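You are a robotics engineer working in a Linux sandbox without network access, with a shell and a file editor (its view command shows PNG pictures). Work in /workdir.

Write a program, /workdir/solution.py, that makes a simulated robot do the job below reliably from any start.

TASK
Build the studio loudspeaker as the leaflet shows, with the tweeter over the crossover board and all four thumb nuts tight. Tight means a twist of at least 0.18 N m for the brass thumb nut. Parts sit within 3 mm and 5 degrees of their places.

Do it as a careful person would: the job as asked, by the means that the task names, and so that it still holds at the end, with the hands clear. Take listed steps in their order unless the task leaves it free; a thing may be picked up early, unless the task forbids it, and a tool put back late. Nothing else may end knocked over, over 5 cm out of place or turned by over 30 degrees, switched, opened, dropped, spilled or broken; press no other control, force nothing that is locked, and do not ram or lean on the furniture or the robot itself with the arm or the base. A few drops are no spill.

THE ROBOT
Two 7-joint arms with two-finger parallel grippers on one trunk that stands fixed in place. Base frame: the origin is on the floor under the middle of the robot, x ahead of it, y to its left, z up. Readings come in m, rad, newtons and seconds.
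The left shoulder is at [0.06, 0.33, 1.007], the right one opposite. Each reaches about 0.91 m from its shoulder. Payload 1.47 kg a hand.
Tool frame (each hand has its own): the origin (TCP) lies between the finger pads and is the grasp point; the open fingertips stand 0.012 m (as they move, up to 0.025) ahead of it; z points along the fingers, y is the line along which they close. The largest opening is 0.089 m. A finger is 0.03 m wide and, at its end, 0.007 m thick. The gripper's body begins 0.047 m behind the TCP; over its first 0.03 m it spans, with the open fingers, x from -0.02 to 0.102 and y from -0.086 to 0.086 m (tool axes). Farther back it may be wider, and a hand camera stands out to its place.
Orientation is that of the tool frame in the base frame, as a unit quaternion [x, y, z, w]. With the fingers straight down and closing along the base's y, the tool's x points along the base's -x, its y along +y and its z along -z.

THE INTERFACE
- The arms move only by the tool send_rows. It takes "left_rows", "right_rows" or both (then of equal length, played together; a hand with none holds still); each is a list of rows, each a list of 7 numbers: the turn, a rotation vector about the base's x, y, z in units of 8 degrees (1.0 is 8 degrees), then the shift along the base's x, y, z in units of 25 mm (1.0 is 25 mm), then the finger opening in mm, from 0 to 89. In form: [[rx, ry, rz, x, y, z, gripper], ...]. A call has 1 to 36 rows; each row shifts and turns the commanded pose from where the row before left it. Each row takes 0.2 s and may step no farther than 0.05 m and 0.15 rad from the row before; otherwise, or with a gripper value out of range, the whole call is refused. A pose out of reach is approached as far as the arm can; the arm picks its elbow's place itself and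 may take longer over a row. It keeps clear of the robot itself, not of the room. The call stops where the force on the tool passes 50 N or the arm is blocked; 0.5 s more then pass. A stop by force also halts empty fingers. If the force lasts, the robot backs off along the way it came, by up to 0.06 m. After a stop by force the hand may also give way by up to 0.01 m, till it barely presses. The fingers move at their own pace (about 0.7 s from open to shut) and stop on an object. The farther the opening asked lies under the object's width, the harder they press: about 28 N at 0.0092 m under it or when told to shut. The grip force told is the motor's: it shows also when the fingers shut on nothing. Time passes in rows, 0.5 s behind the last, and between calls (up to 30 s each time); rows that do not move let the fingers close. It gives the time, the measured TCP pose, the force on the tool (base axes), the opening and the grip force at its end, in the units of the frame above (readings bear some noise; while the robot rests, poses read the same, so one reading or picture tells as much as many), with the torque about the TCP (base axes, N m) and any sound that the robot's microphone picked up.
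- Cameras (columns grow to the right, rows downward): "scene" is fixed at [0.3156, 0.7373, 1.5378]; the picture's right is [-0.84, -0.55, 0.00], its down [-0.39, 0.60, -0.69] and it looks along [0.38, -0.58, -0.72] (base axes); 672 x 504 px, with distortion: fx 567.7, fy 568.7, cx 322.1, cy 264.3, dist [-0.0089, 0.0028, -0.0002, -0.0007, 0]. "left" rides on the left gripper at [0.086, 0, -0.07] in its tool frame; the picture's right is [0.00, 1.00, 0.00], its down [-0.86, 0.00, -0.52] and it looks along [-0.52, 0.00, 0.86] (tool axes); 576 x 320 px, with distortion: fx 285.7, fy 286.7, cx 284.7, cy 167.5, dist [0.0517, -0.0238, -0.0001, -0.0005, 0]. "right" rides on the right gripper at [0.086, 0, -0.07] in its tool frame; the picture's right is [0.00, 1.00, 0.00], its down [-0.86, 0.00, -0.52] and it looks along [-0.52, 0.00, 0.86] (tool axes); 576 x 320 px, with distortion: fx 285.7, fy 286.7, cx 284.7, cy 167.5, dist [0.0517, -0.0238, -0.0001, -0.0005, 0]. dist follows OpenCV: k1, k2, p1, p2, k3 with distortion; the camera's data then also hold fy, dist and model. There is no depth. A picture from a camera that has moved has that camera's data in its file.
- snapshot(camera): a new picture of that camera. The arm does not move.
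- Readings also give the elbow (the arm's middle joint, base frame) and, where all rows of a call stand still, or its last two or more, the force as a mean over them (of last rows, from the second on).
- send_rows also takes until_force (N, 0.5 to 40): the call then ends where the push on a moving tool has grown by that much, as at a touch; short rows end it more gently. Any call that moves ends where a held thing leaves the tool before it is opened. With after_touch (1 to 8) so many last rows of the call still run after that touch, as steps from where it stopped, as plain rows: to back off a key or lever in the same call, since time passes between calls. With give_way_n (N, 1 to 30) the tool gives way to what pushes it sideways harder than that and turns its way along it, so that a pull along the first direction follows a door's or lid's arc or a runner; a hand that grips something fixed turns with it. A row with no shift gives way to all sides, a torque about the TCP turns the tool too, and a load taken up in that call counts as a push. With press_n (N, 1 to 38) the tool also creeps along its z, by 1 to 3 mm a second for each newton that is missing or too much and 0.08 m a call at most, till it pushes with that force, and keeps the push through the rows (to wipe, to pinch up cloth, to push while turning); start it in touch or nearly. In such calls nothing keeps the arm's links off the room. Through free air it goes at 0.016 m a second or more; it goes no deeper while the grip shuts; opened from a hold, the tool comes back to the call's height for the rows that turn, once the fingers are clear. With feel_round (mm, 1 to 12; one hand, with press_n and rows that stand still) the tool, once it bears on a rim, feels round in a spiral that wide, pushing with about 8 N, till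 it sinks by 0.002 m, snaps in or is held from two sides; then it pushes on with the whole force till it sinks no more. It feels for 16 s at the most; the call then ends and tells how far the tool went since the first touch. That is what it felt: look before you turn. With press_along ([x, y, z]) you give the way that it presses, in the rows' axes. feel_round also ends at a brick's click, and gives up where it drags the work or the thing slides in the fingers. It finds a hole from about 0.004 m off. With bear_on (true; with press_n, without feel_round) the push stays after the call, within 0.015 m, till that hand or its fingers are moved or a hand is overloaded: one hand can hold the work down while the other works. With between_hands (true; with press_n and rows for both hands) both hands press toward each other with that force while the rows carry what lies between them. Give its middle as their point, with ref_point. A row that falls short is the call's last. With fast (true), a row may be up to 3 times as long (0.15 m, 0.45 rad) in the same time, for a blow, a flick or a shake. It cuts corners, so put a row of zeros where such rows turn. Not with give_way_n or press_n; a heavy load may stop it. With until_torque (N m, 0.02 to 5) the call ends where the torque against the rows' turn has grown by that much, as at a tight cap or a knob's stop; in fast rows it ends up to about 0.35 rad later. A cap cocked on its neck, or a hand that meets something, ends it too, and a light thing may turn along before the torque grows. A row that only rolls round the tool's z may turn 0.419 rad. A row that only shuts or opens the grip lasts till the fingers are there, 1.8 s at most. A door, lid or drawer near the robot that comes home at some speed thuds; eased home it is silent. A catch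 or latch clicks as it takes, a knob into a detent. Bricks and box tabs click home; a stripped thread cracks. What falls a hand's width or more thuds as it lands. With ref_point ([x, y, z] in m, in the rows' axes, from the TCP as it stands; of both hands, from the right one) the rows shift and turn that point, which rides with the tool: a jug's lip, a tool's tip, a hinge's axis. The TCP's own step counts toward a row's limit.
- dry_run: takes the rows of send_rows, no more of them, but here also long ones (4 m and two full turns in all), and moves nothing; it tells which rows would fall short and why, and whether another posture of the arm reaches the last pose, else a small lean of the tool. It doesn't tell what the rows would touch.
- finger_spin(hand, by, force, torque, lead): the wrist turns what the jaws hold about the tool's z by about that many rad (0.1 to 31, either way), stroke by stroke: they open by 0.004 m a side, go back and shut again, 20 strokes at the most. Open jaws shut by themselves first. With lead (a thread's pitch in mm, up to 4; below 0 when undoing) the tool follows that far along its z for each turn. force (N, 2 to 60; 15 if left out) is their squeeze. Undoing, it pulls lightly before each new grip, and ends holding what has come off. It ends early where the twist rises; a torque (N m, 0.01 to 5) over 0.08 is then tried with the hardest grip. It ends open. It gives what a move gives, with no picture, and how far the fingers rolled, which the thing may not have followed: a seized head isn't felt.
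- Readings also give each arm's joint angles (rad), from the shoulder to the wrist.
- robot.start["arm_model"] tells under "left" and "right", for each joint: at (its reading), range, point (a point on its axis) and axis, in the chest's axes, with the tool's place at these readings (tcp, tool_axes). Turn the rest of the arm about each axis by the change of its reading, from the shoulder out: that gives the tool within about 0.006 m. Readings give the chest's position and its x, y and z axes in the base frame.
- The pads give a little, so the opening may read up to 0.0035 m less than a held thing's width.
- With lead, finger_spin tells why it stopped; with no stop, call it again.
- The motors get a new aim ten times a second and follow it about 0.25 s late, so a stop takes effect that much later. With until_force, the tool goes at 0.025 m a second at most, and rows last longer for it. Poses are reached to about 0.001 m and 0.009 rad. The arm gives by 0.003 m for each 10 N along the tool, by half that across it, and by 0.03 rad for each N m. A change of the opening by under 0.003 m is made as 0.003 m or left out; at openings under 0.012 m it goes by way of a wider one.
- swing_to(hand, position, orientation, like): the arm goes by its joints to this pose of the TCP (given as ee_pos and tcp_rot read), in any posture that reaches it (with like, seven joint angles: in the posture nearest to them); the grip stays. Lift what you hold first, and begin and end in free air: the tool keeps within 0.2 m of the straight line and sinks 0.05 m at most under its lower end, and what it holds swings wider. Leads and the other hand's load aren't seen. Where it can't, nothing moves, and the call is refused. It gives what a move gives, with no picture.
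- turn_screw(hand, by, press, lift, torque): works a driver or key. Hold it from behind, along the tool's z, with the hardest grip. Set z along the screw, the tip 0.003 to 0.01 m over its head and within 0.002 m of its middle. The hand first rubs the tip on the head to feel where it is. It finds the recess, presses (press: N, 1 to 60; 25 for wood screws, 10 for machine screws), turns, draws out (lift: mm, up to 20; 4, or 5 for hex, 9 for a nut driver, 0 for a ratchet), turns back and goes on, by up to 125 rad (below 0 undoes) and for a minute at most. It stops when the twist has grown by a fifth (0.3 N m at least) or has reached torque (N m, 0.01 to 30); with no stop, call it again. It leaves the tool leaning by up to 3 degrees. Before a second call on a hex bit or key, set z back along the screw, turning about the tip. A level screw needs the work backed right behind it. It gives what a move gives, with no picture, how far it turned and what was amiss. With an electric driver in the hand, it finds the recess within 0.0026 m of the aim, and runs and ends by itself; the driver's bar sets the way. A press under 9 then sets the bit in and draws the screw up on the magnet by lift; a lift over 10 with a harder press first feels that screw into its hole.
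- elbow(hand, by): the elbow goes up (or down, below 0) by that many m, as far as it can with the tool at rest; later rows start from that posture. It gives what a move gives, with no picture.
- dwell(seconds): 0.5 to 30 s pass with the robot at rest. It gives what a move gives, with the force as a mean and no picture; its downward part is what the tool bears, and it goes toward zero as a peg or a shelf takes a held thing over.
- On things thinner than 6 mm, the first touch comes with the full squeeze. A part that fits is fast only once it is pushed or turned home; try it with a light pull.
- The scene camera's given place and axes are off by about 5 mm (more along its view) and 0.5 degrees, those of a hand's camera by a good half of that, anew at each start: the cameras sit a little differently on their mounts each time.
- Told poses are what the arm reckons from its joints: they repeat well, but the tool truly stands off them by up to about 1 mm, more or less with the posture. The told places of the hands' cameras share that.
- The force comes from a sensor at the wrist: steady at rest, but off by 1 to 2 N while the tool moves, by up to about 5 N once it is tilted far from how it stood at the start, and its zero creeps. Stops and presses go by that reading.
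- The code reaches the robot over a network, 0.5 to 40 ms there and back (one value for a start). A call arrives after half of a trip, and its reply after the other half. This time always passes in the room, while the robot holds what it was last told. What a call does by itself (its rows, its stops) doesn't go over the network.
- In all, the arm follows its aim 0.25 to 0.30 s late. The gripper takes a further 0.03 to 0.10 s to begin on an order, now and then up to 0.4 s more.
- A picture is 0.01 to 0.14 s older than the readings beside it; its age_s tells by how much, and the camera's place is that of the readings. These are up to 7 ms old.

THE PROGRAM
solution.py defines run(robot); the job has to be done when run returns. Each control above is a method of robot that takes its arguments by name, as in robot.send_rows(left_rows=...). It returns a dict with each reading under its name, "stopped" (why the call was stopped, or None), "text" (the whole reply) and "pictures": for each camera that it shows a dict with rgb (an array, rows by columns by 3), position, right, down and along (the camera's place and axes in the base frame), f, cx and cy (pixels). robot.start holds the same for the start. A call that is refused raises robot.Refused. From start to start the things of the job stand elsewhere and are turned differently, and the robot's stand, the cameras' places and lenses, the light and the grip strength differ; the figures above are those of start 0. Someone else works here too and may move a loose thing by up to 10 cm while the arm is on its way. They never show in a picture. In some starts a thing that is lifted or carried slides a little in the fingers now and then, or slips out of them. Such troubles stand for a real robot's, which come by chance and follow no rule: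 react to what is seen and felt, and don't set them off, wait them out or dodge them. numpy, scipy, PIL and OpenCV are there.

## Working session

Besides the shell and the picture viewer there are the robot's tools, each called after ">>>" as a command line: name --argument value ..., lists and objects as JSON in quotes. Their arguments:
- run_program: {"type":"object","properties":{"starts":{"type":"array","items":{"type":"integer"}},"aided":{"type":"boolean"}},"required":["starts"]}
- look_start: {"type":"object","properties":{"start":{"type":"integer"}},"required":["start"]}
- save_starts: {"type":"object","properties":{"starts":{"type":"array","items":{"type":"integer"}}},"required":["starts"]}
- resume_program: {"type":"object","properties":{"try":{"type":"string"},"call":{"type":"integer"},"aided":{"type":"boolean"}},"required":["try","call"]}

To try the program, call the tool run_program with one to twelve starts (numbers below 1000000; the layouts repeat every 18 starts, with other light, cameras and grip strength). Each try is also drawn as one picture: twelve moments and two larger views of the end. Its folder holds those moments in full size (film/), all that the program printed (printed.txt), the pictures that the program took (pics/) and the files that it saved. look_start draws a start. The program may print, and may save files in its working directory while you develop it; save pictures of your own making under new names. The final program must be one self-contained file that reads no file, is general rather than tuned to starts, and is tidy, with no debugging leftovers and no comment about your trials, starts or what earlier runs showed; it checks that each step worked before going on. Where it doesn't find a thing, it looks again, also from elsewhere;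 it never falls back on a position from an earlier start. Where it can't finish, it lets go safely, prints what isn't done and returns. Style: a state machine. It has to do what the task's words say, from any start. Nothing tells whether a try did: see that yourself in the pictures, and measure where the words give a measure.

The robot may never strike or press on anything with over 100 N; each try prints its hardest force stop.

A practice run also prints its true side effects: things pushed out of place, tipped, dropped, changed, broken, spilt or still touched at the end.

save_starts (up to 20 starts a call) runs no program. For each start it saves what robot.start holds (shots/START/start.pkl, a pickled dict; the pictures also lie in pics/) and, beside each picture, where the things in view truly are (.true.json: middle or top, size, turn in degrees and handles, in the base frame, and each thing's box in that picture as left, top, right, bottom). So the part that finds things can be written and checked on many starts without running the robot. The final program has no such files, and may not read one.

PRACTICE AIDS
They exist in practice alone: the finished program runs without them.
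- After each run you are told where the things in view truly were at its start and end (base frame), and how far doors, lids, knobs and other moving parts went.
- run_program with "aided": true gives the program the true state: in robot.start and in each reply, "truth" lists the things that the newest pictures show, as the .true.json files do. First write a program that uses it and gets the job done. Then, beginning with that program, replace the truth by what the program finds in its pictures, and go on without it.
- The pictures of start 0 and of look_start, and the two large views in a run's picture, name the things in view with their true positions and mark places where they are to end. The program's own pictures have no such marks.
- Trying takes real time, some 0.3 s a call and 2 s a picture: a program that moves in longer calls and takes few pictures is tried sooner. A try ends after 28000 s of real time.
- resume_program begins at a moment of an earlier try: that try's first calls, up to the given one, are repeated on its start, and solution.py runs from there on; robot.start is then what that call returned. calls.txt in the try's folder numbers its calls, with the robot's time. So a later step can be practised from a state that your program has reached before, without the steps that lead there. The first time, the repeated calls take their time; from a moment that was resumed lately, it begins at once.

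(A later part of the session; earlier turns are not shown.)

```bash
cd /workdir && cat src/60_job.py
```

```text
# ------------------------------------------------------------- the state machine

class State(Enum):
    SURVEY = auto()
    SEARCH = auto()
    CHOOSE = auto()
    TAKE = auto()
    SLIDE = auto()
    SET_DOWN = auto()
    FIT = auto()
    CHECK = auto()
    RUN_DOWN = auto()
    TIGHTEN = auto()
    RECOVER = auto()
    FINISH = auto()
    DONE = auto()


LOOK_DOWN = attitude(0, CAMERA_TILT, 0)
GOOD_FIT = 0.55
FIXED = 1e-5
# How far a thing may be off what is known of it: three shifts and three turns.
ON_THE_BOARD = np.array([0.01, 0.01, 0.6 * MM, FIXED, FIXED, 0.1])
JUST_LIFTED = np.array([0.4 * MM, 0.5 * MM, 0.15 * MM, 0.002, 0.004, 0.01])
HELD_STILL = np.array([0.05 * MM, 0.1 * MM, 0.05 * MM, FIXED, FIXED, FIXED])
SLID_IN_THE_FINGERS = np.array([3 * MM, 0.3 * MM, 4 * MM, 0.005, 0.08, 0.01])
IN_ITS_SEAT = np.array([3 * MM, 3 * MM, 2 * MM, 0.03, 0.03, 0.05])
ON_ITS_STUD = np.array([0.2 * MM, 0.2 * MM, 4 * MM, FIXED, FIXED, FIXED])

SQUEEZE = 0.012              # how far under a thing's width the fingers are sent
HOME_WITHIN = 4 * MM
THREAD_PITCH = 1.0 * MM
RUN_DOWN_GAP = 0.8 * MM      # a nut is left this loose until all four are on, or the face plate would tilt
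TIGHT = 0.26                 # N m, with a margin for the wrist's sensor
CROSSWISE = (0, 3, 1, 2)
MOST_TROUBLES = 12


class Assembly:
    def __init__(self, robot):
        self.robot = robot
        self.hands = [Hand(robot, "left"), Hand(robot, "right")]
        self.bench = Bench()
        self.move = None
        self.searches = 0
        self.troubles = 0
        self.tightenings = 0
        self.tight_in_a_row = 0
        self.state = State.SURVEY

    def run(self):
        steps = {State.SURVEY: self.survey, State.SEARCH: self.search, State.CHOOSE: self.choose,
                 State.TAKE: self.take, State.SLIDE: self.slide, State.SET_DOWN: self.set_down,
                 State.FIT: self.fit, State.CHECK: self.check, State.RUN_DOWN: self.run_down,
                 State.TIGHTEN: self.tighten, State.RECOVER: self.recover, State.FINISH: self.finish}
        while self.state is not State.DONE:
            checkpoint(self)  #D
            try:
                self.state = steps[self.state]()
            except (Trouble, self.robot.Refused) as trouble:
                print(f"{self.state.name.lower()}: {trouble}")
                self.troubles += 1
                self.state = State.DONE if self.state is State.FINISH else State.RECOVER

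    # -- states

    def survey(self):
        """Finds the kit, and learns from the two plates how each camera sits on its hand."""
        bench, pictures = self.bench, []
        for hand in self.hands:
            hand.swing_home()
            for y in (0.08, 0.27, 0.43):
                hand.go(Pose(np.array([0.58, y * hand.sign, hand.home.p[2]]), LOOK_DOWN))
                pictures.append(hand.picture())
        overhead = Overhead(pictures, (0.68, 0), (0.27, 0.68), 5 * MM)
        height = min(np.arange(0.62, 0.88, 0.01), key=lambda z: overhead.disagreement("board", z))
        plates = [bench.part(kind) for kind in (BAFFLE, FACE_PLATE)]
        for plate in plates:
            for _, guess in overhead.candidates(plate.kind, height, 1):
                plate.pose = guess
        if not all(plate.pose for plate in plates):
            raise Trouble("the plates are not in sight")
        for hand, plate in zip(self.hands, sorted(plates, key=lambda plate: -plate.pose.p[1])):
            self.calibrate(hand, plate, [picture for picture in pictures if picture.hand is hand])
        height = np.mean([plate.pose.p[2] for plate in plates]) - PLATE_RISER
        middle = np.mean([plate.pose.p for plate in plates], 0)
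        guess = Pose.flat(*middle[:2], height, plates[0].pose.yaw) @ place(-80, 0, 0)
        bench.board.pose = fit_edges(KIT_BOARD, guess, pictures, screens=[plate.body() for plate in plates]).pose
        trace("board", bench.board.pose.p, bench.board.pose.yaw)  #D
        bench.search(pictures)
        return State.SEARCH

    def search(self):
        """Looks from more places for whatever has not been found."""
        bench, pictures = self.bench, []
        for ahead, aside in ((0.105, 0.10), (-0.08, 0.12), (-0.08, 0.36), (0.09, 0.36)):
            if not bench.missing:
                self.searches = 0
                return State.CHOOSE
            for hand in self.hands:
                offset = 0.03 * level(2.4 * self.searches) * bool(self.searches)
                point = bench.board.pose.apply((ahead, aside * hand.sign, 0.26)) + offset
                self.travel(hand, hand.nearest(Pose(point, LOOK_DOWN)), WIDE_OPEN)
                pictures.append(hand.picture())
            bench.search(pictures)
        self.searches += 1
        if bench.missing and self.searches >= 3:
            return State.FINISH
        return State.SEARCH

    def choose(self):
        """Decides on the next move: making room first, then the leaflet's steps in their order."""
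        bench, self.move = self.bench, None
        if self.troubles > MOST_TROUBLES:
            return State.FINISH
        if bench.missing:
            return State.SEARCH
        if not bench.loose:
            return State.TIGHTEN
        self.move = plan_next(bench, self.hands)
        if not self.move:
            print("no way to go on was found")
            return State.FINISH
        trace(describe(self.move))  #D
        return State.TAKE

    def take(self):
        """Looks at the thing again from above and from close by, then grips it."""
        bench, move = self.bench, self.move
        hand, thing, kind = move.hand, move.thing, move.thing.kind
        if abs(hand.readings["joint angles"][2]) > MOST_TWIST:
            self.travel(hand, hand.home, WIDE_OPEN)
            hand.swing_home()
        if move.seat and kind in PLATES:
            self.travel(hand, lifted(bench, move, move.target), WIDE_OPEN)
            self.look_at_work([hand.picture()])
        self.travel(hand, lifted(bench, move, thing.pose), WIDE_OPEN)
        pictures = [hand.picture()]
        if not self.look_again(thing, pictures):
            return State.CHOOSE
        hand.opening_aim = move.grip.width + move.grip.play
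        top = thing.pose.apply(kind.rims)[:, 2].max() if kind is not CABINET else thing.pose.p[2] + 0.086
        clearance = top + 0.012 - (thing.pose @ move.grasp).apply(hand_skin(move.grip.width))[:, 2].min()
        hand.play([hand.aim] * 2)
        hand.go(*hand.downward((thing.pose @ move.grasp).raised(clearance)), speed=0.025)
        pictures.append(hand.picture())
        if not self.look_again(thing, pictures):
            return State.CHOOSE
        tool = thing.pose @ move.grasp
        hand.settle(tool.raised(clearance), 0.7 * MM)
        if hand.lower(clearance, 5) > 3 * MM:
            raise Trouble(f"the fingers met something on their way to the {kind.name}")
        across = hand.pose.R[:, 1]
        move.grasp = thing.pose.shifted(across * ((hand.pose.p - tool.p) @ across)).inverse() @ hand.pose
        hand.set_opening(move.grip.width - SQUEEZE)
        trace("  grip", hand.opening, hand.readings["grip_force"], hand.force, (hand.pose.p - tool.p) / MM)  #D
        if not self.holds():
            raise Trouble(f"the fingers did not close on the {kind.name}")
        if move.route:
            return State.SLIDE
        move.held = True
        hand.go(hand.aim.raised(0.02), speed=0.006)
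        hand.go(lifted(bench, move, thing.pose), speed=0.02)
        trace("  lifted", hand.opening, hand.force, hand.readings["wrist_torque"])  #D
        return State.FIT if move.seat else State.SET_DOWN

    def slide(self):
        """Draws the cabinet over the board by its near wall."""
        move, hand, cabinet = self.move, self.move.hand, self.bench.cabinet
        start = hand.aim
        stopped = hand.move(*(start.shifted(pose.p - move.route[0].p) for pose in move.route[1:]),
                            speed=0.005, until_force=20)
        trace("  slid", stopped, hand.force)  #D
        end = hand.pose @ move.grasp.inverse()
        self.bench.put_cabinet(Pose.flat(*end.p[:2], cabinet.pose.p[2], end.yaw))
        self.let_go(0.02)
        self.look_again(cabinet, [hand.picture()])
        if stopped:
            raise Trouble("the cabinet met something on its way")
        return State.CHOOSE

    def set_down(self):
        """Puts the held thing on the board."""
        move, hand, thing = self.move, self.move.hand, self.move.thing
        self.travel(hand, lifted(self.bench, move, move.target))
        self.look_at_load(JUST_LIFTED)
        hand.go(*hand.downward((move.target @ move.grasp).raised(0.012)), speed=0.02)
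        left = hand.lower(0.016, 2.5)
        trace("  set down", left, hand.force)  #D
        thing.pose = move.target
        self.let_go(move.grip.play)
        self.look_again(thing, [hand.picture()])
        return State.CHOOSE

    def fit(self):
        """Lines the held part up with its place and lowers it home; it is let go only there."""
        move, thing = self.move, self.move.thing
        for _ in range(3):
            self.travel(move.hand, lifted(self.bench, move, move.target))
            self.line_up()
            if self.insert():
                thing.seat, thing.pose = move.seat, move.target
                self.let_go(RELEASE_PLAY)
                return State.RUN_DOWN if thing.kind is NUT else State.CHECK
        raise Trouble(f"the {thing.kind.name} does not go into its place")

    def check(self):
        """Looks from two sides whether the part that was let go sits in its place."""
        bench, hand, thing = self.bench, self.move.hand, self.move.thing
        pictures = [hand.picture()]
        self.travel(hand, hand.nearest(Pose(bench.cabinet.pose.p + (-0.045, 0, 0.18), LOOK_DOWN)), WIDE_OPEN)
        pictures.append(hand.picture())
        if thing.kind not in PLATES:
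            self.look_at_work(pictures)
        fit = fit_edges(thing.kind, thing.pose, pictures, IN_ITS_SEAT, screens=bench.screens(thing))
        off = thing.pose.inverse() @ fit.pose
        trace("  check", round(fit.quality, 2), fit.count, off.p / MM, turn_vector(off.R) / DEG)  #D
        for picture in pictures: shown(picture, thing.kind, fit.pose, bench.screens(thing))  #D
        return State.CHOOSE

    def run_down(self):
        """Spins the nut that was just put on its stud down to just over the face plate."""
        hand, nut = self.move.hand, self.move.thing
        for _ in range(3):
            gap = self.reach_for_nut(hand, nut)
            if gap < RUN_DOWN_GAP + THREAD_PITCH or self.spin(hand, nut, gap, gap - RUN_DOWN_GAP)[0]:
                break
        return State.CHOOSE

    def tighten(self):
        """Tightens one nut. They are taken crosswise, round after round, until none of them gives any more."""
        seat = NUT_SEATS[CROSSWISE[self.tightenings % 4]]
        nut = next(part for part in self.bench.parts if part.seat is seat)
        over = self.bench.cabinet.pose.apply(seat.p) + 0.055 * UP
        hand = max(self.hands, key=lambda hand: hand.spare_reach(Pose(over, FINGERS_DOWN)))
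        self.tightenings += 1
        gap = self.reach_for_nut(hand, nut)
        tight, rolled = self.spin(hand, nut, gap, max(gap, 0) + 2.5 * THREAD_PITCH, torque=TIGHT)
        self.tight_in_a_row = (self.tight_in_a_row + 1 if rolled < 0.6 else 1) if tight else 0
        return State.FINISH if self.tight_in_a_row == 4 or self.tightenings >= 20 else State.TIGHTEN

    def recover(self):
        """Puts back what the hand still holds, or else frees the hand and finds out where the thing now lies."""
        move = self.move
        if not move:
            return State.CHOOSE if self.bench.board.pose else State.FINISH
        hand, thing = move.hand, move.thing
        hand.aim = hand.pose
        if move.held and self.holds() and move.seat:
            move.seat, move.target = None, thing.pose
            return State.SET_DOWN
        self.move = None
        hand.set_opening(hand.opening + RELEASE_PLAY)
        hand.go(self.over_everything(hand, hand.aim)[0], speed=0.02)
        hand.set_opening(WIDE_OPEN)
        if move.held:
            thing.pose = None
        elif not thing.seat:
            self.look_again(thing, [hand.picture()])
        return State.CHOOSE

    def finish(self):
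        """Takes the hands away, and tells what is not done."""
        for part in self.bench.loose:
            print(f"not done: the {part.kind.name} is not in its place")
        if self.tight_in_a_row < 4:
            print("not done: the thumb nuts are not all tight")
        for hand in self.hands:
            self.travel(hand, hand.home)
        return State.DONE

    # -- moving

    def travel(self, hand, target, opening=None):
        """Moves a hand over everything to the target, with the other hand out of its way."""
        for other in self.hands:
            if other is not hand and norm(other.aim.p - other.home.p) > 0.01:
                other.go(*self.over_everything(other, other.home))
        way = self.over_everything(hand, target)
        if opening is not None and norm(way[0].p - hand.aim.p) > 5 * MM:
            hand.go(way.pop(0))
        if opening is not None:
            hand.opening_aim = opening
        hand.go(*way, speed=0.04 if opening is not None else 0.025)

    def over_everything(self, hand, target):
        lowest = hand.aim.apply(hand_skin(round(hand.opening_aim, 3)))[:, 2].min()
        start = hand.aim.raised(max(self.bench.safe_height - lowest, 0))
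        if start.p[2] > target.p[2]:
            return [start, hand.nearest(target.at_height(start.p[2])), target]
        return [start, hand.nearest(start.at_height(min(target.p[2], start.p[2] + 0.04))), target]

    def holds(self):
        return abs(self.move.hand.opening - self.move.grip.width) < 0.6 * SQUEEZE + 2 * MM

    def let_go(self, play):
        hand, self.move.held = self.move.hand, False
        hand.set_opening(max(hand.opening, self.move.grip.width) + play)
        hand.go(hand.aim.raised(0.02), speed=0.008)
        hand.go(self.over_everything(hand, hand.aim)[0], speed=0.025)
        hand.set_opening(WIDE_OPEN)

    def line_up(self):
        """Brings the held part to just over its place, by pictures that show them both."""
        move, hand, kind = self.move, self.move.hand, self.move.thing.kind
        pictures = []
        for _ in range(5):
            pictures.append(self.look_at_load(HELD_STILL if pictures else JUST_LIFTED))
            if kind not in PLATES and len(pictures) <= 2:
                self.look_at_work(pictures)
            seat = self.bench.cabinet.pose @ move.seat
            move.target = min(turned(kind, seat), key=lambda pose: abs(wrap(pose.yaw - move.target.yaw)))
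            tool = (move.target @ move.grasp).raised(kind.entry + 5 * MM)
            miss, twist = tool.p - hand.pose.p, turn_vector(tool.R @ hand.pose.R.T)
            trace("  align", miss / MM, twist / DEG)  #D
            if abs(miss[2]) < 2 * MM and norm(miss[:2]) < 0.5 * MM and norm(twist) < 0.6 * DEG:
                return
            hand.go(*hand.downward(tool), speed=0.015)
            hand.settle(tool, 0.3 * MM)

    def insert(self):
        """Lowers the held part, feeling for the way in if it meets a rim. Returns whether it went home."""
        move, hand = self.move, self.move.hand
        home = (move.target @ move.grasp).p[2] + move.thing.kind.stand_off
        hand.lower(hand.pose.p[2] - home + 3 * MM, 4)
        trace("  short by", (hand.pose.p[2] - home) / MM, hand.force, (hand.pose.p - (move.target @ move.grasp).p)[:2] / MM)  #D
        if hand.pose.p[2] - home > HOME_WITHIN:
            hand.play([hand.aim] * 2, press_n=8, press_along=[0, 0, -1], feel_round=3)
            trace("  felt; short by", (hand.pose.p[2] - home) / MM, hand.force, (hand.pose.p - (move.target @ move.grasp).p)[:2] / MM)  #D
        return hand.pose.p[2] - home < HOME_WITHIN and self.holds()

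    def reach_for_nut(self, hand, nut):
        """Brings the open fingers over a nut on its stud. Returns the gap between the nut and the face plate."""
        self.travel(hand, nut_grip(hand, nut.pose).at_height(self.bench.safe_height + 0.026), NUT.grips[0].width + 0.014)
        picture = hand.picture()
        self.look_at_work([picture])
        fit = max((fit_edges(NUT, nut.pose.raised(gap), [picture], ON_ITS_STUD, screens=self.bench.screens(nut, self.bench.cabinet))
                   for gap in (0, 3 * MM, 6 * MM, 10 * MM, 14 * MM)), key=lambda fit: fit.quality)
        trace("  nut", round(fit.quality, 2), fit.count, (fit.pose.p - nut.pose.p) / MM)  #D
        shown(picture, NUT, fit.pose)  #D
        if fit.quality < GOOD_FIT:
            nut.pose = nut.seat = None
            raise Trouble("a nut is not on its stud")
        return fit.pose.p[2] - nut.pose.p[2]

    def spin(self, hand, nut, gap, travel, **limit):
        """Screws a nut down by `travel` at most. Returns whether the twist ended it, and the turn in rad."""
        grip = nut_grip(hand, nut.pose.raised(gap))
        hand.settle(grip.raised(0.014), 0.4 * MM)
        if hand.lower(0.014, 5) > 3 * MM:
            raise Trouble("the fingers met something on their way to a nut")
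        reply = hand.spin(min(2 * np.pi * travel / THREAD_PITCH, 31), lead=THREAD_PITCH / MM, **limit)
        trace("  spun", reply["fingers rolled"], reply["strokes"], hand.readings["wrist_torque"], (hand.pose.p - grip.p) / MM, reply["t"])  #D
        hand.go(hand.aim.raised(0.025), speed=0.01)
        hand.unwind()
        return "twist" in (reply["stopped"] or ""), reply["fingers rolled"]

    # -- looking

    def calibrate(self, hand, plate, pictures):
        free = [0.02, 0.02, 0.02, FIXED, FIXED, 0.3]
        plate.pose = fit_edges(plate.kind, plate.pose, pictures, free, spans=(9, 7, 5, 3)).pose
        for heading, lean, back, up in ((-90, 0, 0.025, 0.13), (0, 28, 0, 0.12), (0, 0, 0.025, 0.11), (90, 0, 0.025, 0.13)):
            view = Pose(plate.pose.p + (-back, 0, up), attitude(heading * DEG * hand.sign, lean * DEG, 0))
            hand.go(hand.nearest(view))
            pictures.append(hand.picture())
        hand.go(hand.aim.at_height(hand.home.p[2] - 0.06).shifted((-0.06, 0, 0)), hand.home)
        fit = fit_edges(plate.kind, plate.pose, pictures, [*free[:3], 0.004, 0.004, 0.3],
                        spans=(12, 9, 7, 5, 3, 2, 2), calibrate=True)
        trace("calibrated", fit.quality, fit.pose.p, hand.mount_error / MM)  #D
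        if fit.quality < GOOD_FIT:
            raise Trouble(f"the {plate.kind.name} is not where it seemed to be")
        plate.pose = Pose.flat(*fit.pose.p, fit.pose.yaw)

    def look_again(self, thing, pictures):
        """Refines where a thing lies. Returns whether it is still where it was thought to be."""
        bench, old = self.bench, thing.pose
        fit = fit_edges(thing.kind, old, pictures, ON_THE_BOARD, screens=bench.screens(thing), spans=(10, 7, 5, 3, 2))
        trace("  look again", round(fit.quality, 2), fit.count, (fit.pose.p - old.p) / MM, round(wrap(fit.pose.yaw - old.yaw) / DEG, 2))  #D
        shown(pictures[-1], thing.kind, fit.pose, bench.screens(thing))  #D
        if fit.quality > GOOD_FIT:
            pose = fit.pose
        else:
            pose = next(iter(bench.sightings(thing, pictures[-1:], old.p, (0.14, 0.14))), None)
        if thing is bench.cabinet and pose:
            bench.put_cabinet(pose)
        thing.pose = pose
        return fit.quality > GOOD_FIT and norm(pose.p - old.p) < 6 * MM

    def look_at_load(self, freedom):
        """Takes a picture and measures in it how the held thing sits in the fingers."""
        move, kind, picture = self.move, self.move.thing.kind, self.move.hand.picture()
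        if not self.holds():
            raise Trouble(f"the {kind.name} has slipped out")
        tool, screens = picture.tool, self.bench.screens(move.thing)
        expected = tool @ move.grasp.inverse()
        fit = fit_edges(kind, expected, [picture], freedom, tool.R, screens, spans=(5, 3, 2, 2))
        slid = max((fit_edges(kind, expected.raised(-drop), [picture], SLID_IN_THE_FINGERS, tool.R, screens, (10, 7, 5, 3, 2, 2))
                    for drop in (0, 3 * MM, 7 * MM)), key=lambda fit: fit.quality)
        far = norm(fit.pose.apply(kind.middle) - expected.apply(kind.middle)) > 1.8 * MM
        for f in (fit, slid): trace("  load", round(f.quality, 2), f.count, tool.R.T @ (f.pose.apply(kind.middle) - expected.apply(kind.middle)) / MM, tool.R.T @ turn_vector(f.pose.R @ expected.R.T) / DEG)  #D
        if slid.quality > max(fit.quality + (0 if far else 0.2), GOOD_FIT):
            fit = slid
            trace("  SLID")  #D
        shown(picture, kind, fit.pose, screens)  #D
        if fit.quality > GOOD_FIT:
            move.grasp = fit.pose.inverse() @ tool
        picture.load = [(tool @ move.grasp.inverse(), kind.solids)]
        return picture

    def look_at_work(self, pictures):
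        """Measures where the cabinet stands, by the uppermost edges of what is built."""
        bench = self.bench
        top = next((part for part in (bench.part(FACE_PLATE), bench.part(BAFFLE)) if part.seat), bench.cabinet)
        screens = bench.screens(top, *(part for part in bench.loose if self.move and part is self.move.thing))
        fit = fit_edges(top.kind, top.pose, pictures, ON_THE_BOARD, screens=screens, spans=(10, 7, 5, 3, 2))
        trace("  work", round(fit.quality, 2), fit.count, (fit.pose.p - top.pose.p) / MM, round(wrap(fit.pose.yaw - top.pose.yaw) / DEG, 2))  #D
        shown(pictures[-1], top.kind, fit.pose, screens)  #D
        if fit.quality > GOOD_FIT and fit.count > 40:
            bench.put_cabinet(fit.pose @ top.pose.inverse() @ bench.cabinet.pose)


def run(robot):
    Assembly(robot).run()
```

```bash
cd /workdir && cat src/20_hand.py src/40_bench.py
```

```text
# ----------------------------------------------------------------- the hands

ROW_TURN, ROW_SHIFT, ROWS_PER_CALL = 8 * DEG, 0.025, 36
WIDE_OPEN = 0.089
CAMERA_MOUNT = np.array([0.086, 0.0, -0.07])
CAMERA_TILT = 31.2 * DEG
WRIST_BACK, WRIST_ASIDE, WRIST_REACH, WRIST_FOLD = 0.247, 0.076, 0.638, 0.30
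LAST_STRETCH = 7 * MM    # what the arm can add to that when nearly straight
WRIST_ROLL = 140 * DEG
ELBOW_UP = [0.0, -0.2, 0.0, 2.0, 0.0, 1.33, 0.0]
MOST_TWIST = 0.8         # of the upper arm, which creeps from move to move and costs reach


def tip_ahead(opening):
    """How far the fingertips stand ahead of the TCP: they swing on 55 mm links."""
    return np.sqrt(0.055 ** 2 - (opening / 2 - 0.009) ** 2) - 0.030


@lru_cache
def hand_skin(opening):
    return np.vstack([solid.skin(8 * MM if solid.z1 > -0.07 else 14 * MM) for solid in hand_solids(opening)])


class Hand:
    """One arm: tracks its commanded pose and turns pose targets into rows."""

    def __init__(self, robot, side):
        self.robot, self.side = robot, side
        self.sign = 1 if side == "left" else -1
        self.shoulder = np.add(robot.start["arm_model"][side]["point"][0], robot.start["chest position"])
        self.home = Pose(np.array([0.38, self.shoulder[1] + 0.08 * self.sign, 1.04]), FINGERS_DOWN)
        self.readings = {}
        self.mount_error = np.zeros(6)
        self.balance = (0.0, 0.0, np.log(85))
        self.note(robot.start)
        self.aim, self.opening_aim = self.pose, self.opening

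    def note(self, reply):
        prefix = self.side + "_"
        self.readings.update({k[len(prefix):]: v for k, v in reply.items() if k.startswith(prefix)})
        return reply

    @property
    def pose(self):
        return Pose(np.array(self.readings["ee_pos"]), Rotation.from_quat(self.readings["tcp_rot"]).as_matrix())

    @property
    def opening(self):
        return self.readings["opening"]

    @property
    def force(self):
        return np.array(self.readings["ft_force"])

    def roll(self, pose):
        """The wrist's turn at this pose, from the middle of its range."""
        return wrap(split_attitude(pose.R)[0] - bearing(pose.p - self.shoulder))

    def wrist(self, pose):
        """Where the wrist's joints meet at this pose."""
        flange = pose.p - WRIST_BACK * pose.R[:, 2]
        outward = flange - self.shoulder
        outward -= (outward @ pose.R[:, 2]) * pose.R[:, 2]
        return flange - WRIST_ASIDE * outward / norm(outward)

    def spare_reach(self, pose):
        """How much farther the arm could stretch at this pose; below zero it can't take it."""
        stretch = norm(self.wrist(pose) - self.shoulder)
        return min(WRIST_REACH - stretch, stretch - WRIST_FOLD, 0.2 * (WRIST_ROLL - abs(self.roll(pose))))

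    def hull(self, pose, opening):
        """The gripper, the wrist and the forearm as balls: their middles and radii."""
        skin, wrist = pose.apply(hand_skin(round(opening, 3))), self.wrist(pose)
        inward = (self.shoulder - wrist) / norm(self.shoulder - wrist)
        arm = [pose.p - back * pose.R[:, 2] for back in (0.17, 0.21, 0.25)] + [wrist + d * inward for d in (0, 0.06, 0.12)]
        return np.vstack([skin, arm]), np.r_[np.zeros(len(skin)), [0.045] * 3, [0.06] * 3]

    def nearest(self, pose):
        """The pose, drawn toward the shoulder as far as it takes to reach it."""
        while norm(self.wrist(pose) - self.shoulder) > WRIST_REACH:
            pose = pose.shifted(-3 * MM * level(bearing(pose.p - self.shoulder)))
        return pose

    def downward(self, target):
        """The way to a target below: across first, then straight down."""
        return [target.at_height(max(self.aim.p[2], target.p[2])), target]

    def path(self, start, end, speed, spin):
        """Poses for one row each: eased, and turning the way that the wrist allows."""
        ends = [(bearing(pose.p - self.shoulder) + self.roll(pose), split_attitude(pose.R)[1]) for pose in (start, end)]
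        (heading, lean), (to_heading, to_lean) = ends
        angle = np.hypot(to_heading - heading, norm(to_lean - lean))
        count = int(np.ceil(max(norm(end.p - start.p) / speed, angle / spin, 0.01)))
        steps = np.array([0.5] + [1.0] * (count - 1) + [0.5]) if count > 1 else np.ones(1)
        return [Pose(start.p + s * (end.p - start.p),
                     turn(lean + s * (to_lean - lean)) @ attitude(heading + s * (to_heading - heading)))
                for s in np.cumsum(steps) / steps.sum()]

    def play(self, poses, **options):
        """Sends one row for each pose. Returns why it was stopped, if it was."""
        for first in range(0, len(poses), ROWS_PER_CALL):
            rows = []
            for pose in poses[first:first + ROWS_PER_CALL]:
                rows.append([*(turn_vector(pose.R @ self.aim.R.T) / ROW_TURN).tolist(),
                             *((pose.p - self.aim.p) / ROW_SHIFT).tolist(),
                             float(np.clip(self.opening_aim / MM, 0, 89))])
                self.aim = pose
            reply = self.note(self.robot.send_rows(**{self.side + "_rows": rows}, **options))
            if reply["stopped"] or "press_n" in options or "give_way_n" in options:
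                self.aim = self.pose
                return reply["stopped"]
        return None

    def move(self, *targets, speed=0.04, spin=0.12, **options):
        poses, start = [], self.aim
        for target in targets:
            poses += self.path(start, target, speed, spin)
            start = target
        return self.play(poses, **options)

    def go(self, *targets, **options):
        """A move through free air, which has to arrive."""
        for way in (targets, targets[-1:]):
            stopped = self.move(*way, **options)
            miss, twist = self.pose.p - self.aim.p, turn_vector(self.pose.R @ self.aim.R.T)
            if not stopped and norm(miss) < 4 * MM and norm(twist) < 2 * DEG:
                self.aim = self.aim.nudged(0.25 * np.r_[miss, twist])
                return
            trace("  missed", stopped, miss / MM, twist / DEG)  #D
            self.aim = self.pose
            if stopped or norm(miss) > 0.02:
                break
        raise Trouble(f"the {self.side} arm did not get where it was sent ({stopped or 'it fell short'})")

    def settle(self, target, within=0.4 * MM, **options):
        """Goes to the target and corrects until the reading agrees with it."""
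        self.go(target, **options)
        for attempt in range(6):
            miss = np.r_[target.p - self.pose.p, turn_vector(target.R @ self.pose.R.T)]
            if norm(miss[:2]) < within * (1 + attempt / 6) and norm(miss[3:]) < 0.4 * DEG:
                return
            self.play([self.aim.nudged(0.7 * miss).raised(2 * MM), self.aim.nudged(0.7 * miss)])

    def lower(self, depth, force):
        """Creeps straight down until it touches something. Returns how much of the way is left."""
        start, z = self.aim, self.pose.p[2]
        count = int(np.ceil(depth / (1.3 * MM)))
        self.play([start.raised(-depth * (i + 1) / count) for i in range(count)], until_force=force)
        return depth - (z - self.pose.p[2])

    def set_opening(self, opening):
        self.opening_aim = opening
        self.play([self.aim])

    def spin(self, angle, **options):
        """Turns what is between the fingers clockwise, stroke by stroke; they end open."""
        reply = self.note(self.robot.finger_spin(hand=self.side, by=float(angle), **options))
        self.aim, self.opening_aim = self.pose, self.opening
        return reply

    def unwind(self):
        """Rolls the wrist back to the middle of its range."""
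        start, roll = self.aim, self.readings["joint angles"][-1]
        count = int(abs(roll) / 0.3) + 1
        self.play([Pose(start.p, start.R @ turn(self.sign * roll * (i + 1) / count * UP)) for i in range(count)])

    def swing_home(self):
        """Takes the elbow-up posture, with the wrist in the middle of its range."""
        quaternion = Rotation.from_matrix(self.home.R).as_quat()
        self.note(self.robot.swing_to(hand=self.side, position=self.home.p.tolist(),
                                      orientation=quaternion.tolist(), like=ELBOW_UP))
        self.aim = self.pose

    def picture(self):
        reply = self.note(self.robot.snapshot(camera=self.side))
        return Picture(reply["pictures"][self.side], self)


# ------------------------------------------------------- what lies on the bench

ENOUGH_ROOM = 12 * MM
LEAST_CONFIDENCE = 0.42      # colour score times edge quality, for a thing to count as found
PLATE_RISER = 16 * MM


class Bench:
    """Where each thing of the kit lies, as far as it is known."""

    def __init__(self):
        self.board, self.cabinet = Thing(KIT_BOARD), Thing(CABINET)
        self.parts = [Thing(kind) for kind in LEAFLET_ORDER]

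    def part(self, kind):
        return next(part for part in self.parts if part.kind is kind)

    @property
    def loose(self):
        return [part for part in self.parts if not part.seat]

    @property
    def movable(self):
        """The loose parts that can be put anywhere on the board."""
        return [part for part in self.loose if part.kind not in PLATES]

    @property
    def missing(self):
        return [thing for thing in (self.cabinet, *self.loose) if not thing.pose]

    def seats(self, kind):
        """The free places of this sort of part, in the cabinet's frame."""
        taken = [part.seat for part in self.parts]
        return [seat for seat in (NUT_SEATS if kind is NUT else [kind.seat]) if seat not in taken]

    def put_cabinet(self, pose):
        self.cabinet.pose = Pose.flat(*pose.p, pose.yaw)
        for part in self.parts:
            if part.seat:
                part.pose = self.cabinet.pose @ part.seat

    def imagined(self, thing, pose, cabinet_pose, when_due=True):
        """A copy of the bench and of a part in it, with both put elsewhere and, if asked, the earlier steps done."""
        other, index = Bench(), self.parts.index(thing)
        other.board, other.parts = self.board, [replace(part) for part in self.parts]
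        for part in other.parts[:LEAFLET_ORDER.index(thing.kind) * when_due]:
            part.seat = part.kind.seat
        other.put_cabinet(cabinet_pose)
        other.parts[index].pose = pose
        return other, other.parts[index]

    def things(self, *ignore):
        return [thing for thing in (self.cabinet, *self.parts) if thing.pose and thing not in ignore]

    def bodies(self, *ignore):
        """All that stands up from the board."""
        return [(self.board.pose, KIT_BOARD.solids[1:]), *self.screens(*ignore)]

    def screens(self, *ignore):
        """The things that can hide others in a picture."""
        return [thing.body() for thing in self.things(*ignore)]

    def room(self, points, radii, *ignore):
        """How far these balls keep from everything, up to what is enough. They may come nearer to the board."""
        over = min((solid.distance(self.board.pose.local(points)) - radii).min() for solid in (TABLE, KIT_BOARD.solids[0]))
        least = min(ENOUGH_ROOM, 6 * (over - 1.2 * MM))
        for pose, solids in self.bodies(*ignore):
            local = pose.local(points)
            size = max(np.hypot(abs(s.x) + s.hx, abs(s.y) + s.hy) + s.r for s in solids) + ENOUGH_ROOM
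            near = (local[:, 2] - radii < max(s.z1 for s in solids) + ENOUGH_ROOM) & (norm(local[:, :2]) - radii < size)
            if near.any():
                least = min(least, *((solid.distance(local[near]) - radii[near]).min() for solid in solids))
        return least

    def floor(self, point):
        """The height of the board, or of the table beside it, under a point."""
        on_board = KIT_BOARD.solids[0].side_distance(self.board.pose.local(point)) < 0
        return self.board.pose.p[2] + (0 if on_board else TABLE.z1)

    def stand(self, kind, point):
        """The height at which a thing's foot rests here."""
        return self.floor(point) + (PLATE_RISER if kind in PLATES else 0)

    @property
    def safe_height(self):
        """A height over everything on the bench."""
        return self.board.pose.p[2] + CABINET.height + 0.019

    def sightings(self, thing, pictures, centre, reach):
        """The places where the pictures show a thing of this sort that is not accounted for, best first."""
        kind, others = thing.kind, self.things(thing)
        screens = [other.body() for other in others if other is self.cabinet]
        overhead = Overhead(pictures, centre, reach, np.clip(kind.radius / 16, 2 * MM, 5 * MM), screens)
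        found = []
        for score, guess in overhead.candidates(kind, self.stand(kind, self.board.pose.p), 8 if kind is NUT else 3):
            if any(other.covers(guess.p) for other in others):
                continue
            top = guess.p + kind.patches[0].z * UP
            views = sorted((picture for picture in pictures if picture.shows(top[None], border=-20)[0]),
                           key=lambda picture: norm((picture.camera.p - top)[:2]))[:3] or pictures[:3]
            sight = top - views[0].camera.p
            guess = guess.shifted(sight / sight[2] * (self.stand(kind, guess.p) - guess.p[2]))
            fit = max((fit_edges(kind, guess @ rest, views, screens=self.screens(thing))
                       for rest in kind.rests), key=lambda fit: fit.quality)
            trace("  sighting", kind.name, fit.pose.p, round(fit.pose.tilt / DEG), round(score, 2), round(fit.quality, 2))  #D
            if score * fit.quality > LEAST_CONFIDENCE:
                found.append((score * fit.quality, fit.pose))
        return [pose for _, pose in sorted(found, key=lambda entry: -entry[0])]

    def search(self, pictures):
        """Looks for all missing things, the big ones first."""
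        for kind in sorted({thing.kind for thing in self.missing}, key=lambda kind: -kind.radius):
            lost = [thing for thing in self.missing if thing.kind is kind]
            poses = self.sightings(lost[0], pictures, self.board.pose.p + (0.025, 0, 0), (0.24, 0.55))
            for thing, pose in zip(lost, poses):
                thing.pose = pose
```

```bash
cd /workdir && cat src/30_vision.py
```

```text
# -------------------------------------------------------------------- vision

BOARD_GREEN = np.log([0.70, 0.86])   # red and blue against green on the kit board
GAMMA = 2.2                          # edges are placed in linear light, where blur does not shift them
EDGE_STRENGTH = 0.035                # the weakest step in log colour, for each pixel, that counts as an edge


def soft(value, edge, width):
    return np.clip(0.5 + (value - edge) / (2 * width), 0, 1)


class Picture:
    """A picture of a hand's camera, with the hand's pose at that moment."""

    def __init__(self, data, hand):
        self.data, self.hand = data, hand
        self.tool, self.opening = hand.pose, hand.opening
        axes = np.column_stack([data["right"], data["down"], data["along"]])
        self.told = Pose(np.array(data["position"], float), Rotation.from_matrix(axes).as_matrix())
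        rgb = np.asarray(data["rgb"], np.float32)
        self.size = np.array(rgb.shape[1::-1])
        self.tones = cv2.GaussianBlur((rgb + 0.35 * np.median(rgb) + 5) ** GAMMA, (0, 0), 0.6)
        self.smooth = np.log(cv2.GaussianBlur(rgb, (0, 0), 0.9) + 1.5)
        self.colours = None
        self.load = []           # the body of what the hand holds, where it hides other things
        self.unhidden = np.ones(rgb.shape[:2], np.float32)
        for solid in hand_solids(self.opening)[:12]:
            outline = cv2.convexHull(self.project(self.tool.apply(solid.rims()[:, :3])).astype(np.int32))
            cv2.fillConvexPoly(self.unhidden, outline, 0)
        self.unhidden = cv2.erode(self.unhidden, np.ones((9, 9)))

    @property
    def camera(self):
        error = self.hand.mount_error
        return self.told @ Pose(error[:3], turn(error[3:]))

    def project(self, points):
        data, local = self.data, self.camera.local(points)
        depth = np.maximum(local[..., 2], 1e-3)
        x, y = np.clip(local[..., 0] / depth, -1.6, 1.6), np.clip(local[..., 1] / depth, -1.2, 1.2)
        k1, k2, p1, p2, k3 = data["dist"]
        r2 = x * x + y * y
        radial = 1 + r2 * (k1 + r2 * (k2 + r2 * k3))
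        return np.stack([data["f"] * (x * radial + 2 * p1 * x * y + p2 * (r2 + 2 * x * x)) + data["cx"],
                         data["fy"] * (y * radial + p1 * (r2 + 2 * y * y) + 2 * p2 * x * y) + data["cy"]], -1)

    def shows(self, points, screens=(), border=4):
        """Which points lie in the picture, hidden neither by the fingers nor by the bodies in `screens`."""
        pixels = self.project(points)
        seen = ((pixels > border) & (pixels < self.size - 1 - border)).all(-1)
        seen[seen] = (self.clear_of(points[seen], [*screens, *self.load])
                      & self.clear_of(points[seen], [(self.tool, hand_solids(self.opening)[:12])], 1.2 * MM))
        return seen

    def clear_of(self, points, bodies, grow=-0.3 * MM):
        clear = np.ones(len(points), bool)
        for pose, solids in bodies:
            eye, local = pose.local(self.camera.p), pose.local(points)
            for solid in solids:
                enter, leave = solid.crossing(eye, local, grow)
                clear &= (enter >= leave) | (enter > 1) | (leave < 0)
        return clear

    def colour(self, name):
        """How much each pixel belongs to a colour class, judged against the green of the kit board."""
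        if self.colours is None:
            light = self.smooth.mean(-1)
            red, blue = self.smooth[..., 0] - self.smooth[..., 1], self.smooth[..., 2] - self.smooth[..., 1]
            green = (red < -0.12) & (red > -0.7) & (blue < 0.06) & (red + blue < -0.22)
            if green.mean() > 0.03:
                self.hand.balance = (np.median(red[green]) - BOARD_GREEN[0], np.median(blue[green]) - BOARD_GREEN[1],
                                     np.percentile(light[green], 65))
            red, blue, light = (a - b for a, b in zip((red, blue, light), self.hand.balance))
            warm, brass = soft(red, 0.04, 0.08), soft(-blue, 0.75, 0.12)
            steel = soft(blue, 0.0, 0.06) * soft(red, -0.4, 0.08) * soft(-red, -0.08, 0.06)
            self.colours = {
                "board": soft(-red, 0.24, 0.06) * soft(red, -0.65, 0.1) * soft(-blue, 0.03, 0.06),
                "circuit": soft(-red, 0.68, 0.12),
                "brass": brass * soft(red, -0.1, 0.1) * soft(-red, -0.45, 0.1),
                "wood": warm * soft(-blue, 0.18, 0.08) * (1 - brass),
                "white": soft(-np.hypot(red + 0.09, blue + 0.02), -0.14, 0.05) * soft(light, 0.33, 0.12),
                "slate": steel * soft(-light, -0.3, 0.12) * soft(light, -1.15, 0.15),
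                "dark": steel * soft(-light, 0.45, 0.15),
                "black": soft(-light, 1.0, 0.2)}
        return self.colours[name].astype(np.float32)

    def edges(self, kind, pose, screens):
        """The edge samples of a thing that this picture should show, in the thing's frame."""
        eye = pose.local(self.camera.p)
        samples = [np.zeros((0, 6)), *kind.marks]
        outlined = kind.solids if kind.outline is None else kind.outline
        if outlined:
            outline = np.vstack([edge for solid in outlined for edge in (solid.rims(), solid.flanks(eye))])
            for solid in outlined:
                enter, leave = solid.crossing(eye, outline[:, :3], -0.15 * MM)
                outline = outline[enter >= leave]
            samples.append(outline)
        samples = np.vstack(samples)
        samples = samples[self.clear_of(pose.apply(samples[:, :3]), [(pose, kind.solids)])]
        if eye[2] > kind.height + 0.6 * norm(eye[:2]):
            sunk = np.vstack([np.zeros((0, 6)), *kind.sunk_marks])
            raised = [solid for solid in kind.solids if solid.side_distance(sunk).min(initial=1) > 0]
            samples = np.vstack([samples, sunk[self.clear_of(pose.apply(sunk[:, :3]), [(pose, raised)])]])
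        return samples[self.shows(pose.apply(samples[:, :3]), screens)]

    def find_edges(self, points, tangents, span):
        """Looks across each expected edge for the real one: its pixel, its normal and whether there is one."""
        pixels = self.project(points)
        along = self.project(points + 1e-4 * tangents) - pixels
        along /= norm(along)[:, None] + 1e-12
        across = along[:, ::-1] * (1, -1)
        offsets = np.arange(-span - 1, span + 1.01, 0.5)
        profile = 0
        for aside in (-1, 0, 1):
            at = ((pixels + aside * along)[:, None] + offsets[:, None] * across[:, None]).astype(np.float32)
            profile = profile + cv2.remap(self.tones, at[..., 0], at[..., 1], cv2.INTER_CUBIC,
                                          borderMode=cv2.BORDER_REPLICATE).clip(1)
        step, offsets = profile[:, 2:] - profile[:, :-2], offsets[1:-1]
        slope = norm(step / profile.mean(1, keepdims=True))
        contrast = norm(step / (GAMMA * profile[:, 1:-1]))[:, 1:-1]
        contrast *= (slope[:, 1:-1] >= slope[:, :-2]) & (slope[:, 1:-1] >= slope[:, 2:])
        rows, best = np.arange(len(pixels)), np.argmax(contrast * np.exp(-(offsets[1:-1] / span) ** 2), 1)
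        before, top, after = (slope[rows, best + k] for k in range(3))
        offset = offsets[best + 1] + 0.25 * np.clip((before - after) / np.minimum(before - 2 * top + after, -1e-9), -1, 1)
        found = contrast[rows, best] > np.maximum(EDGE_STRENGTH, 0.2 * contrast.max(1))
        return pixels + offset[:, None] * across, across, found


ON_A_SURFACE = np.array([0.02, 0.02, 1e-5, 1e-5, 1e-5, 0.3])


@dataclass
class Fit:
    pose: Pose
    quality: float       # the share of the expected edges that were found in place
    count: int           # how many edge samples should have been in view


def fit_edges(kind, pose, pictures, freedom=ON_A_SURFACE, axes=np.eye(3), screens=(), spans=(7, 5, 3, 2, 2),
              calibrate=False):
    """Moves a thing's model onto its edges in the pictures.

    `freedom` tells how far it may be off, along and about `axes`. With `calibrate`, the error
    of the camera's mount is solved for as well.
    """
    hand = pictures[0].hand
    scale = np.r_[freedom, [0.003] * 3, [0.006] * 3] if calibrate else np.asarray(freedom, float)
    pivot = pose @ UPRIGHT.shifted(kind.middle)

    def moved(x):
        change = x * scale
        if calibrate:
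            hand.mount_error = change[6:]
        return pivot.nudged(np.r_[axes @ change[:3], axes @ change[3:6]]) @ pivot.inverse() @ pose

    def misses(x):
        now = moved(x)
        return np.concatenate([((picture.project(now.apply(points)) - pixels) * across).sum(1)
                               for picture, points, pixels, across in matches])

    x = np.zeros(len(scale))
    if calibrate:
        x[6:] = hand.mount_error / scale[6:]
    for span in spans:
        now, matches, count = moved(x), [], 0
        for picture in pictures:
            samples = picture.edges(kind, now, screens)
            count += len(samples)
            if len(samples):
                pixels, across, found = picture.find_edges(now.apply(samples[:, :3]), samples[:, 3:] @ now.R.T, span)
                matches.append((picture, samples[found, :3], pixels[found], across[found]))
        if sum(len(match[1]) for match in matches) < 8:
            return Fit(pose, 0.0, count)
        for _ in range(4):
            miss = misses(x)
            slopes = np.stack([(misses(x + 1e-4 * unit) - miss) / 1e-4 for unit in np.eye(len(x))], 1)
            weighted = slopes.T / (1 + (miss / (0.25 * span)) ** 2)
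            x = x - np.linalg.solve(weighted @ slopes + np.eye(len(x)), weighted @ miss + x)
    now = moved(x)
    if not kind.symmetry:
        now = now @ Pose.flat(0, 0, 0, -turn_vector(pose.R.T @ now.R)[2])
    return Fit(now, float((np.abs(misses(x)) < 0.8).sum() / count), count)


class Overhead:
    """Pictures laid onto level planes over a stretch of the bench, to find things by their colours."""

    def __init__(self, pictures, centre, reach, cell, screens=()):
        self.pictures, self.cell, self.screens = pictures, cell, screens
        self.grid = np.stack(np.meshgrid(*[np.arange(c - r, c + r, cell) for c, r in zip(centre, reach)],
                                         indexing="ij"), -1)

    def views(self, colour, z):
        """For each picture: how much each cell has the colour, and how well the picture shows the cell."""
        points = np.dstack([self.grid, np.full(self.grid.shape[:2], z)])
        for picture in self.pictures:
            at, sight = picture.project(points).astype(np.float32), picture.camera.p - points
            share, free = (cv2.remap(image, at, None, cv2.INTER_LINEAR)
                           for image in (picture.colour(colour), picture.unhidden))
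            free[free > 0] *= picture.clear_of(points[free > 0], self.screens)
            yield share, free * (sight[..., 2] / norm(sight)).astype(np.float32) ** 6

    def plane(self, colour, z):
        shares, weights = map(np.array, zip(*self.views(colour, z)))
        return (shares * weights).sum(0) / (weights.sum(0) + 1e-6), (weights.sum(0) > 1e-3).astype(np.float32)

    def disagreement(self, colour, z):
        """How much the pictures differ about this colour if it lies at this height."""
        shares, weights = map(np.array, zip(*self.views(colour, z)))
        mean = (shares * weights).sum(0) / (weights.sum(0) + 1e-6)
        return (weights * (shares - mean) ** 2).sum() / ((weights * shares).sum() + 1e-6)

    def candidates(self, kind, floor, count=3, least=0.45):
        """The likeliest poses of a thing that stands at the height `floor`, best first."""
        half = int((kind.radius + 0.02) / self.cell) + 2
        steps = np.arange(-half, half + 1) * self.cell
        stencil = np.stack(np.meshgrid(steps, steps, [0.0], indexing="ij"), -1)[:, :, 0]
        yaws = np.arange(0, kind.symmetry, 1.6 * self.cell / kind.radius) if kind.symmetry else [0.0]
        maps = [self.plane(patch.colour, floor + patch.z) for patch in kind.patches]
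        best, best_yaw = np.zeros(self.grid.shape[:2]), np.zeros(self.grid.shape[:2])
        for yaw in yaws:
            local, score = stencil @ turn(yaw * UP), 1.0
            for patch, (share, seen) in zip(kind.patches, maps):
                mask = np.any([s.side_distance(local) < 0 for s in patch.inside], 0)
                for solid in patch.outside:
                    mask &= solid.side_distance(local) > 0
                mask = mask.astype(np.float32) / mask.sum()
                agree = cv2.filter2D(share if patch.present else seen - share, -1, mask, borderType=cv2.BORDER_CONSTANT)
                shown = cv2.filter2D(seen, -1, mask, borderType=cv2.BORDER_CONSTANT)
                unseen = 0.3 if patch.present else 0.6
                score = score * np.clip((agree + 0.25 * unseen * (1 - shown)) / (0.25 + 0.75 * shown), 0, 1)
            best_yaw = np.where(score > best, yaw, best_yaw)
            best = np.maximum(best, score)
        found = []
        for _ in range(count):
            at = np.unravel_index(np.argmax(best), best.shape)
            if best[at] ** (2 / len(maps)) < least:
                break
            found.append((best[at] ** (2 / len(maps)), Pose.flat(*self.grid[at], floor, wrap(best_yaw[at]))))
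            best[norm(self.grid - self.grid[at]) < min(1.5 * kind.radius, 0.03)] = 0
        return found
```

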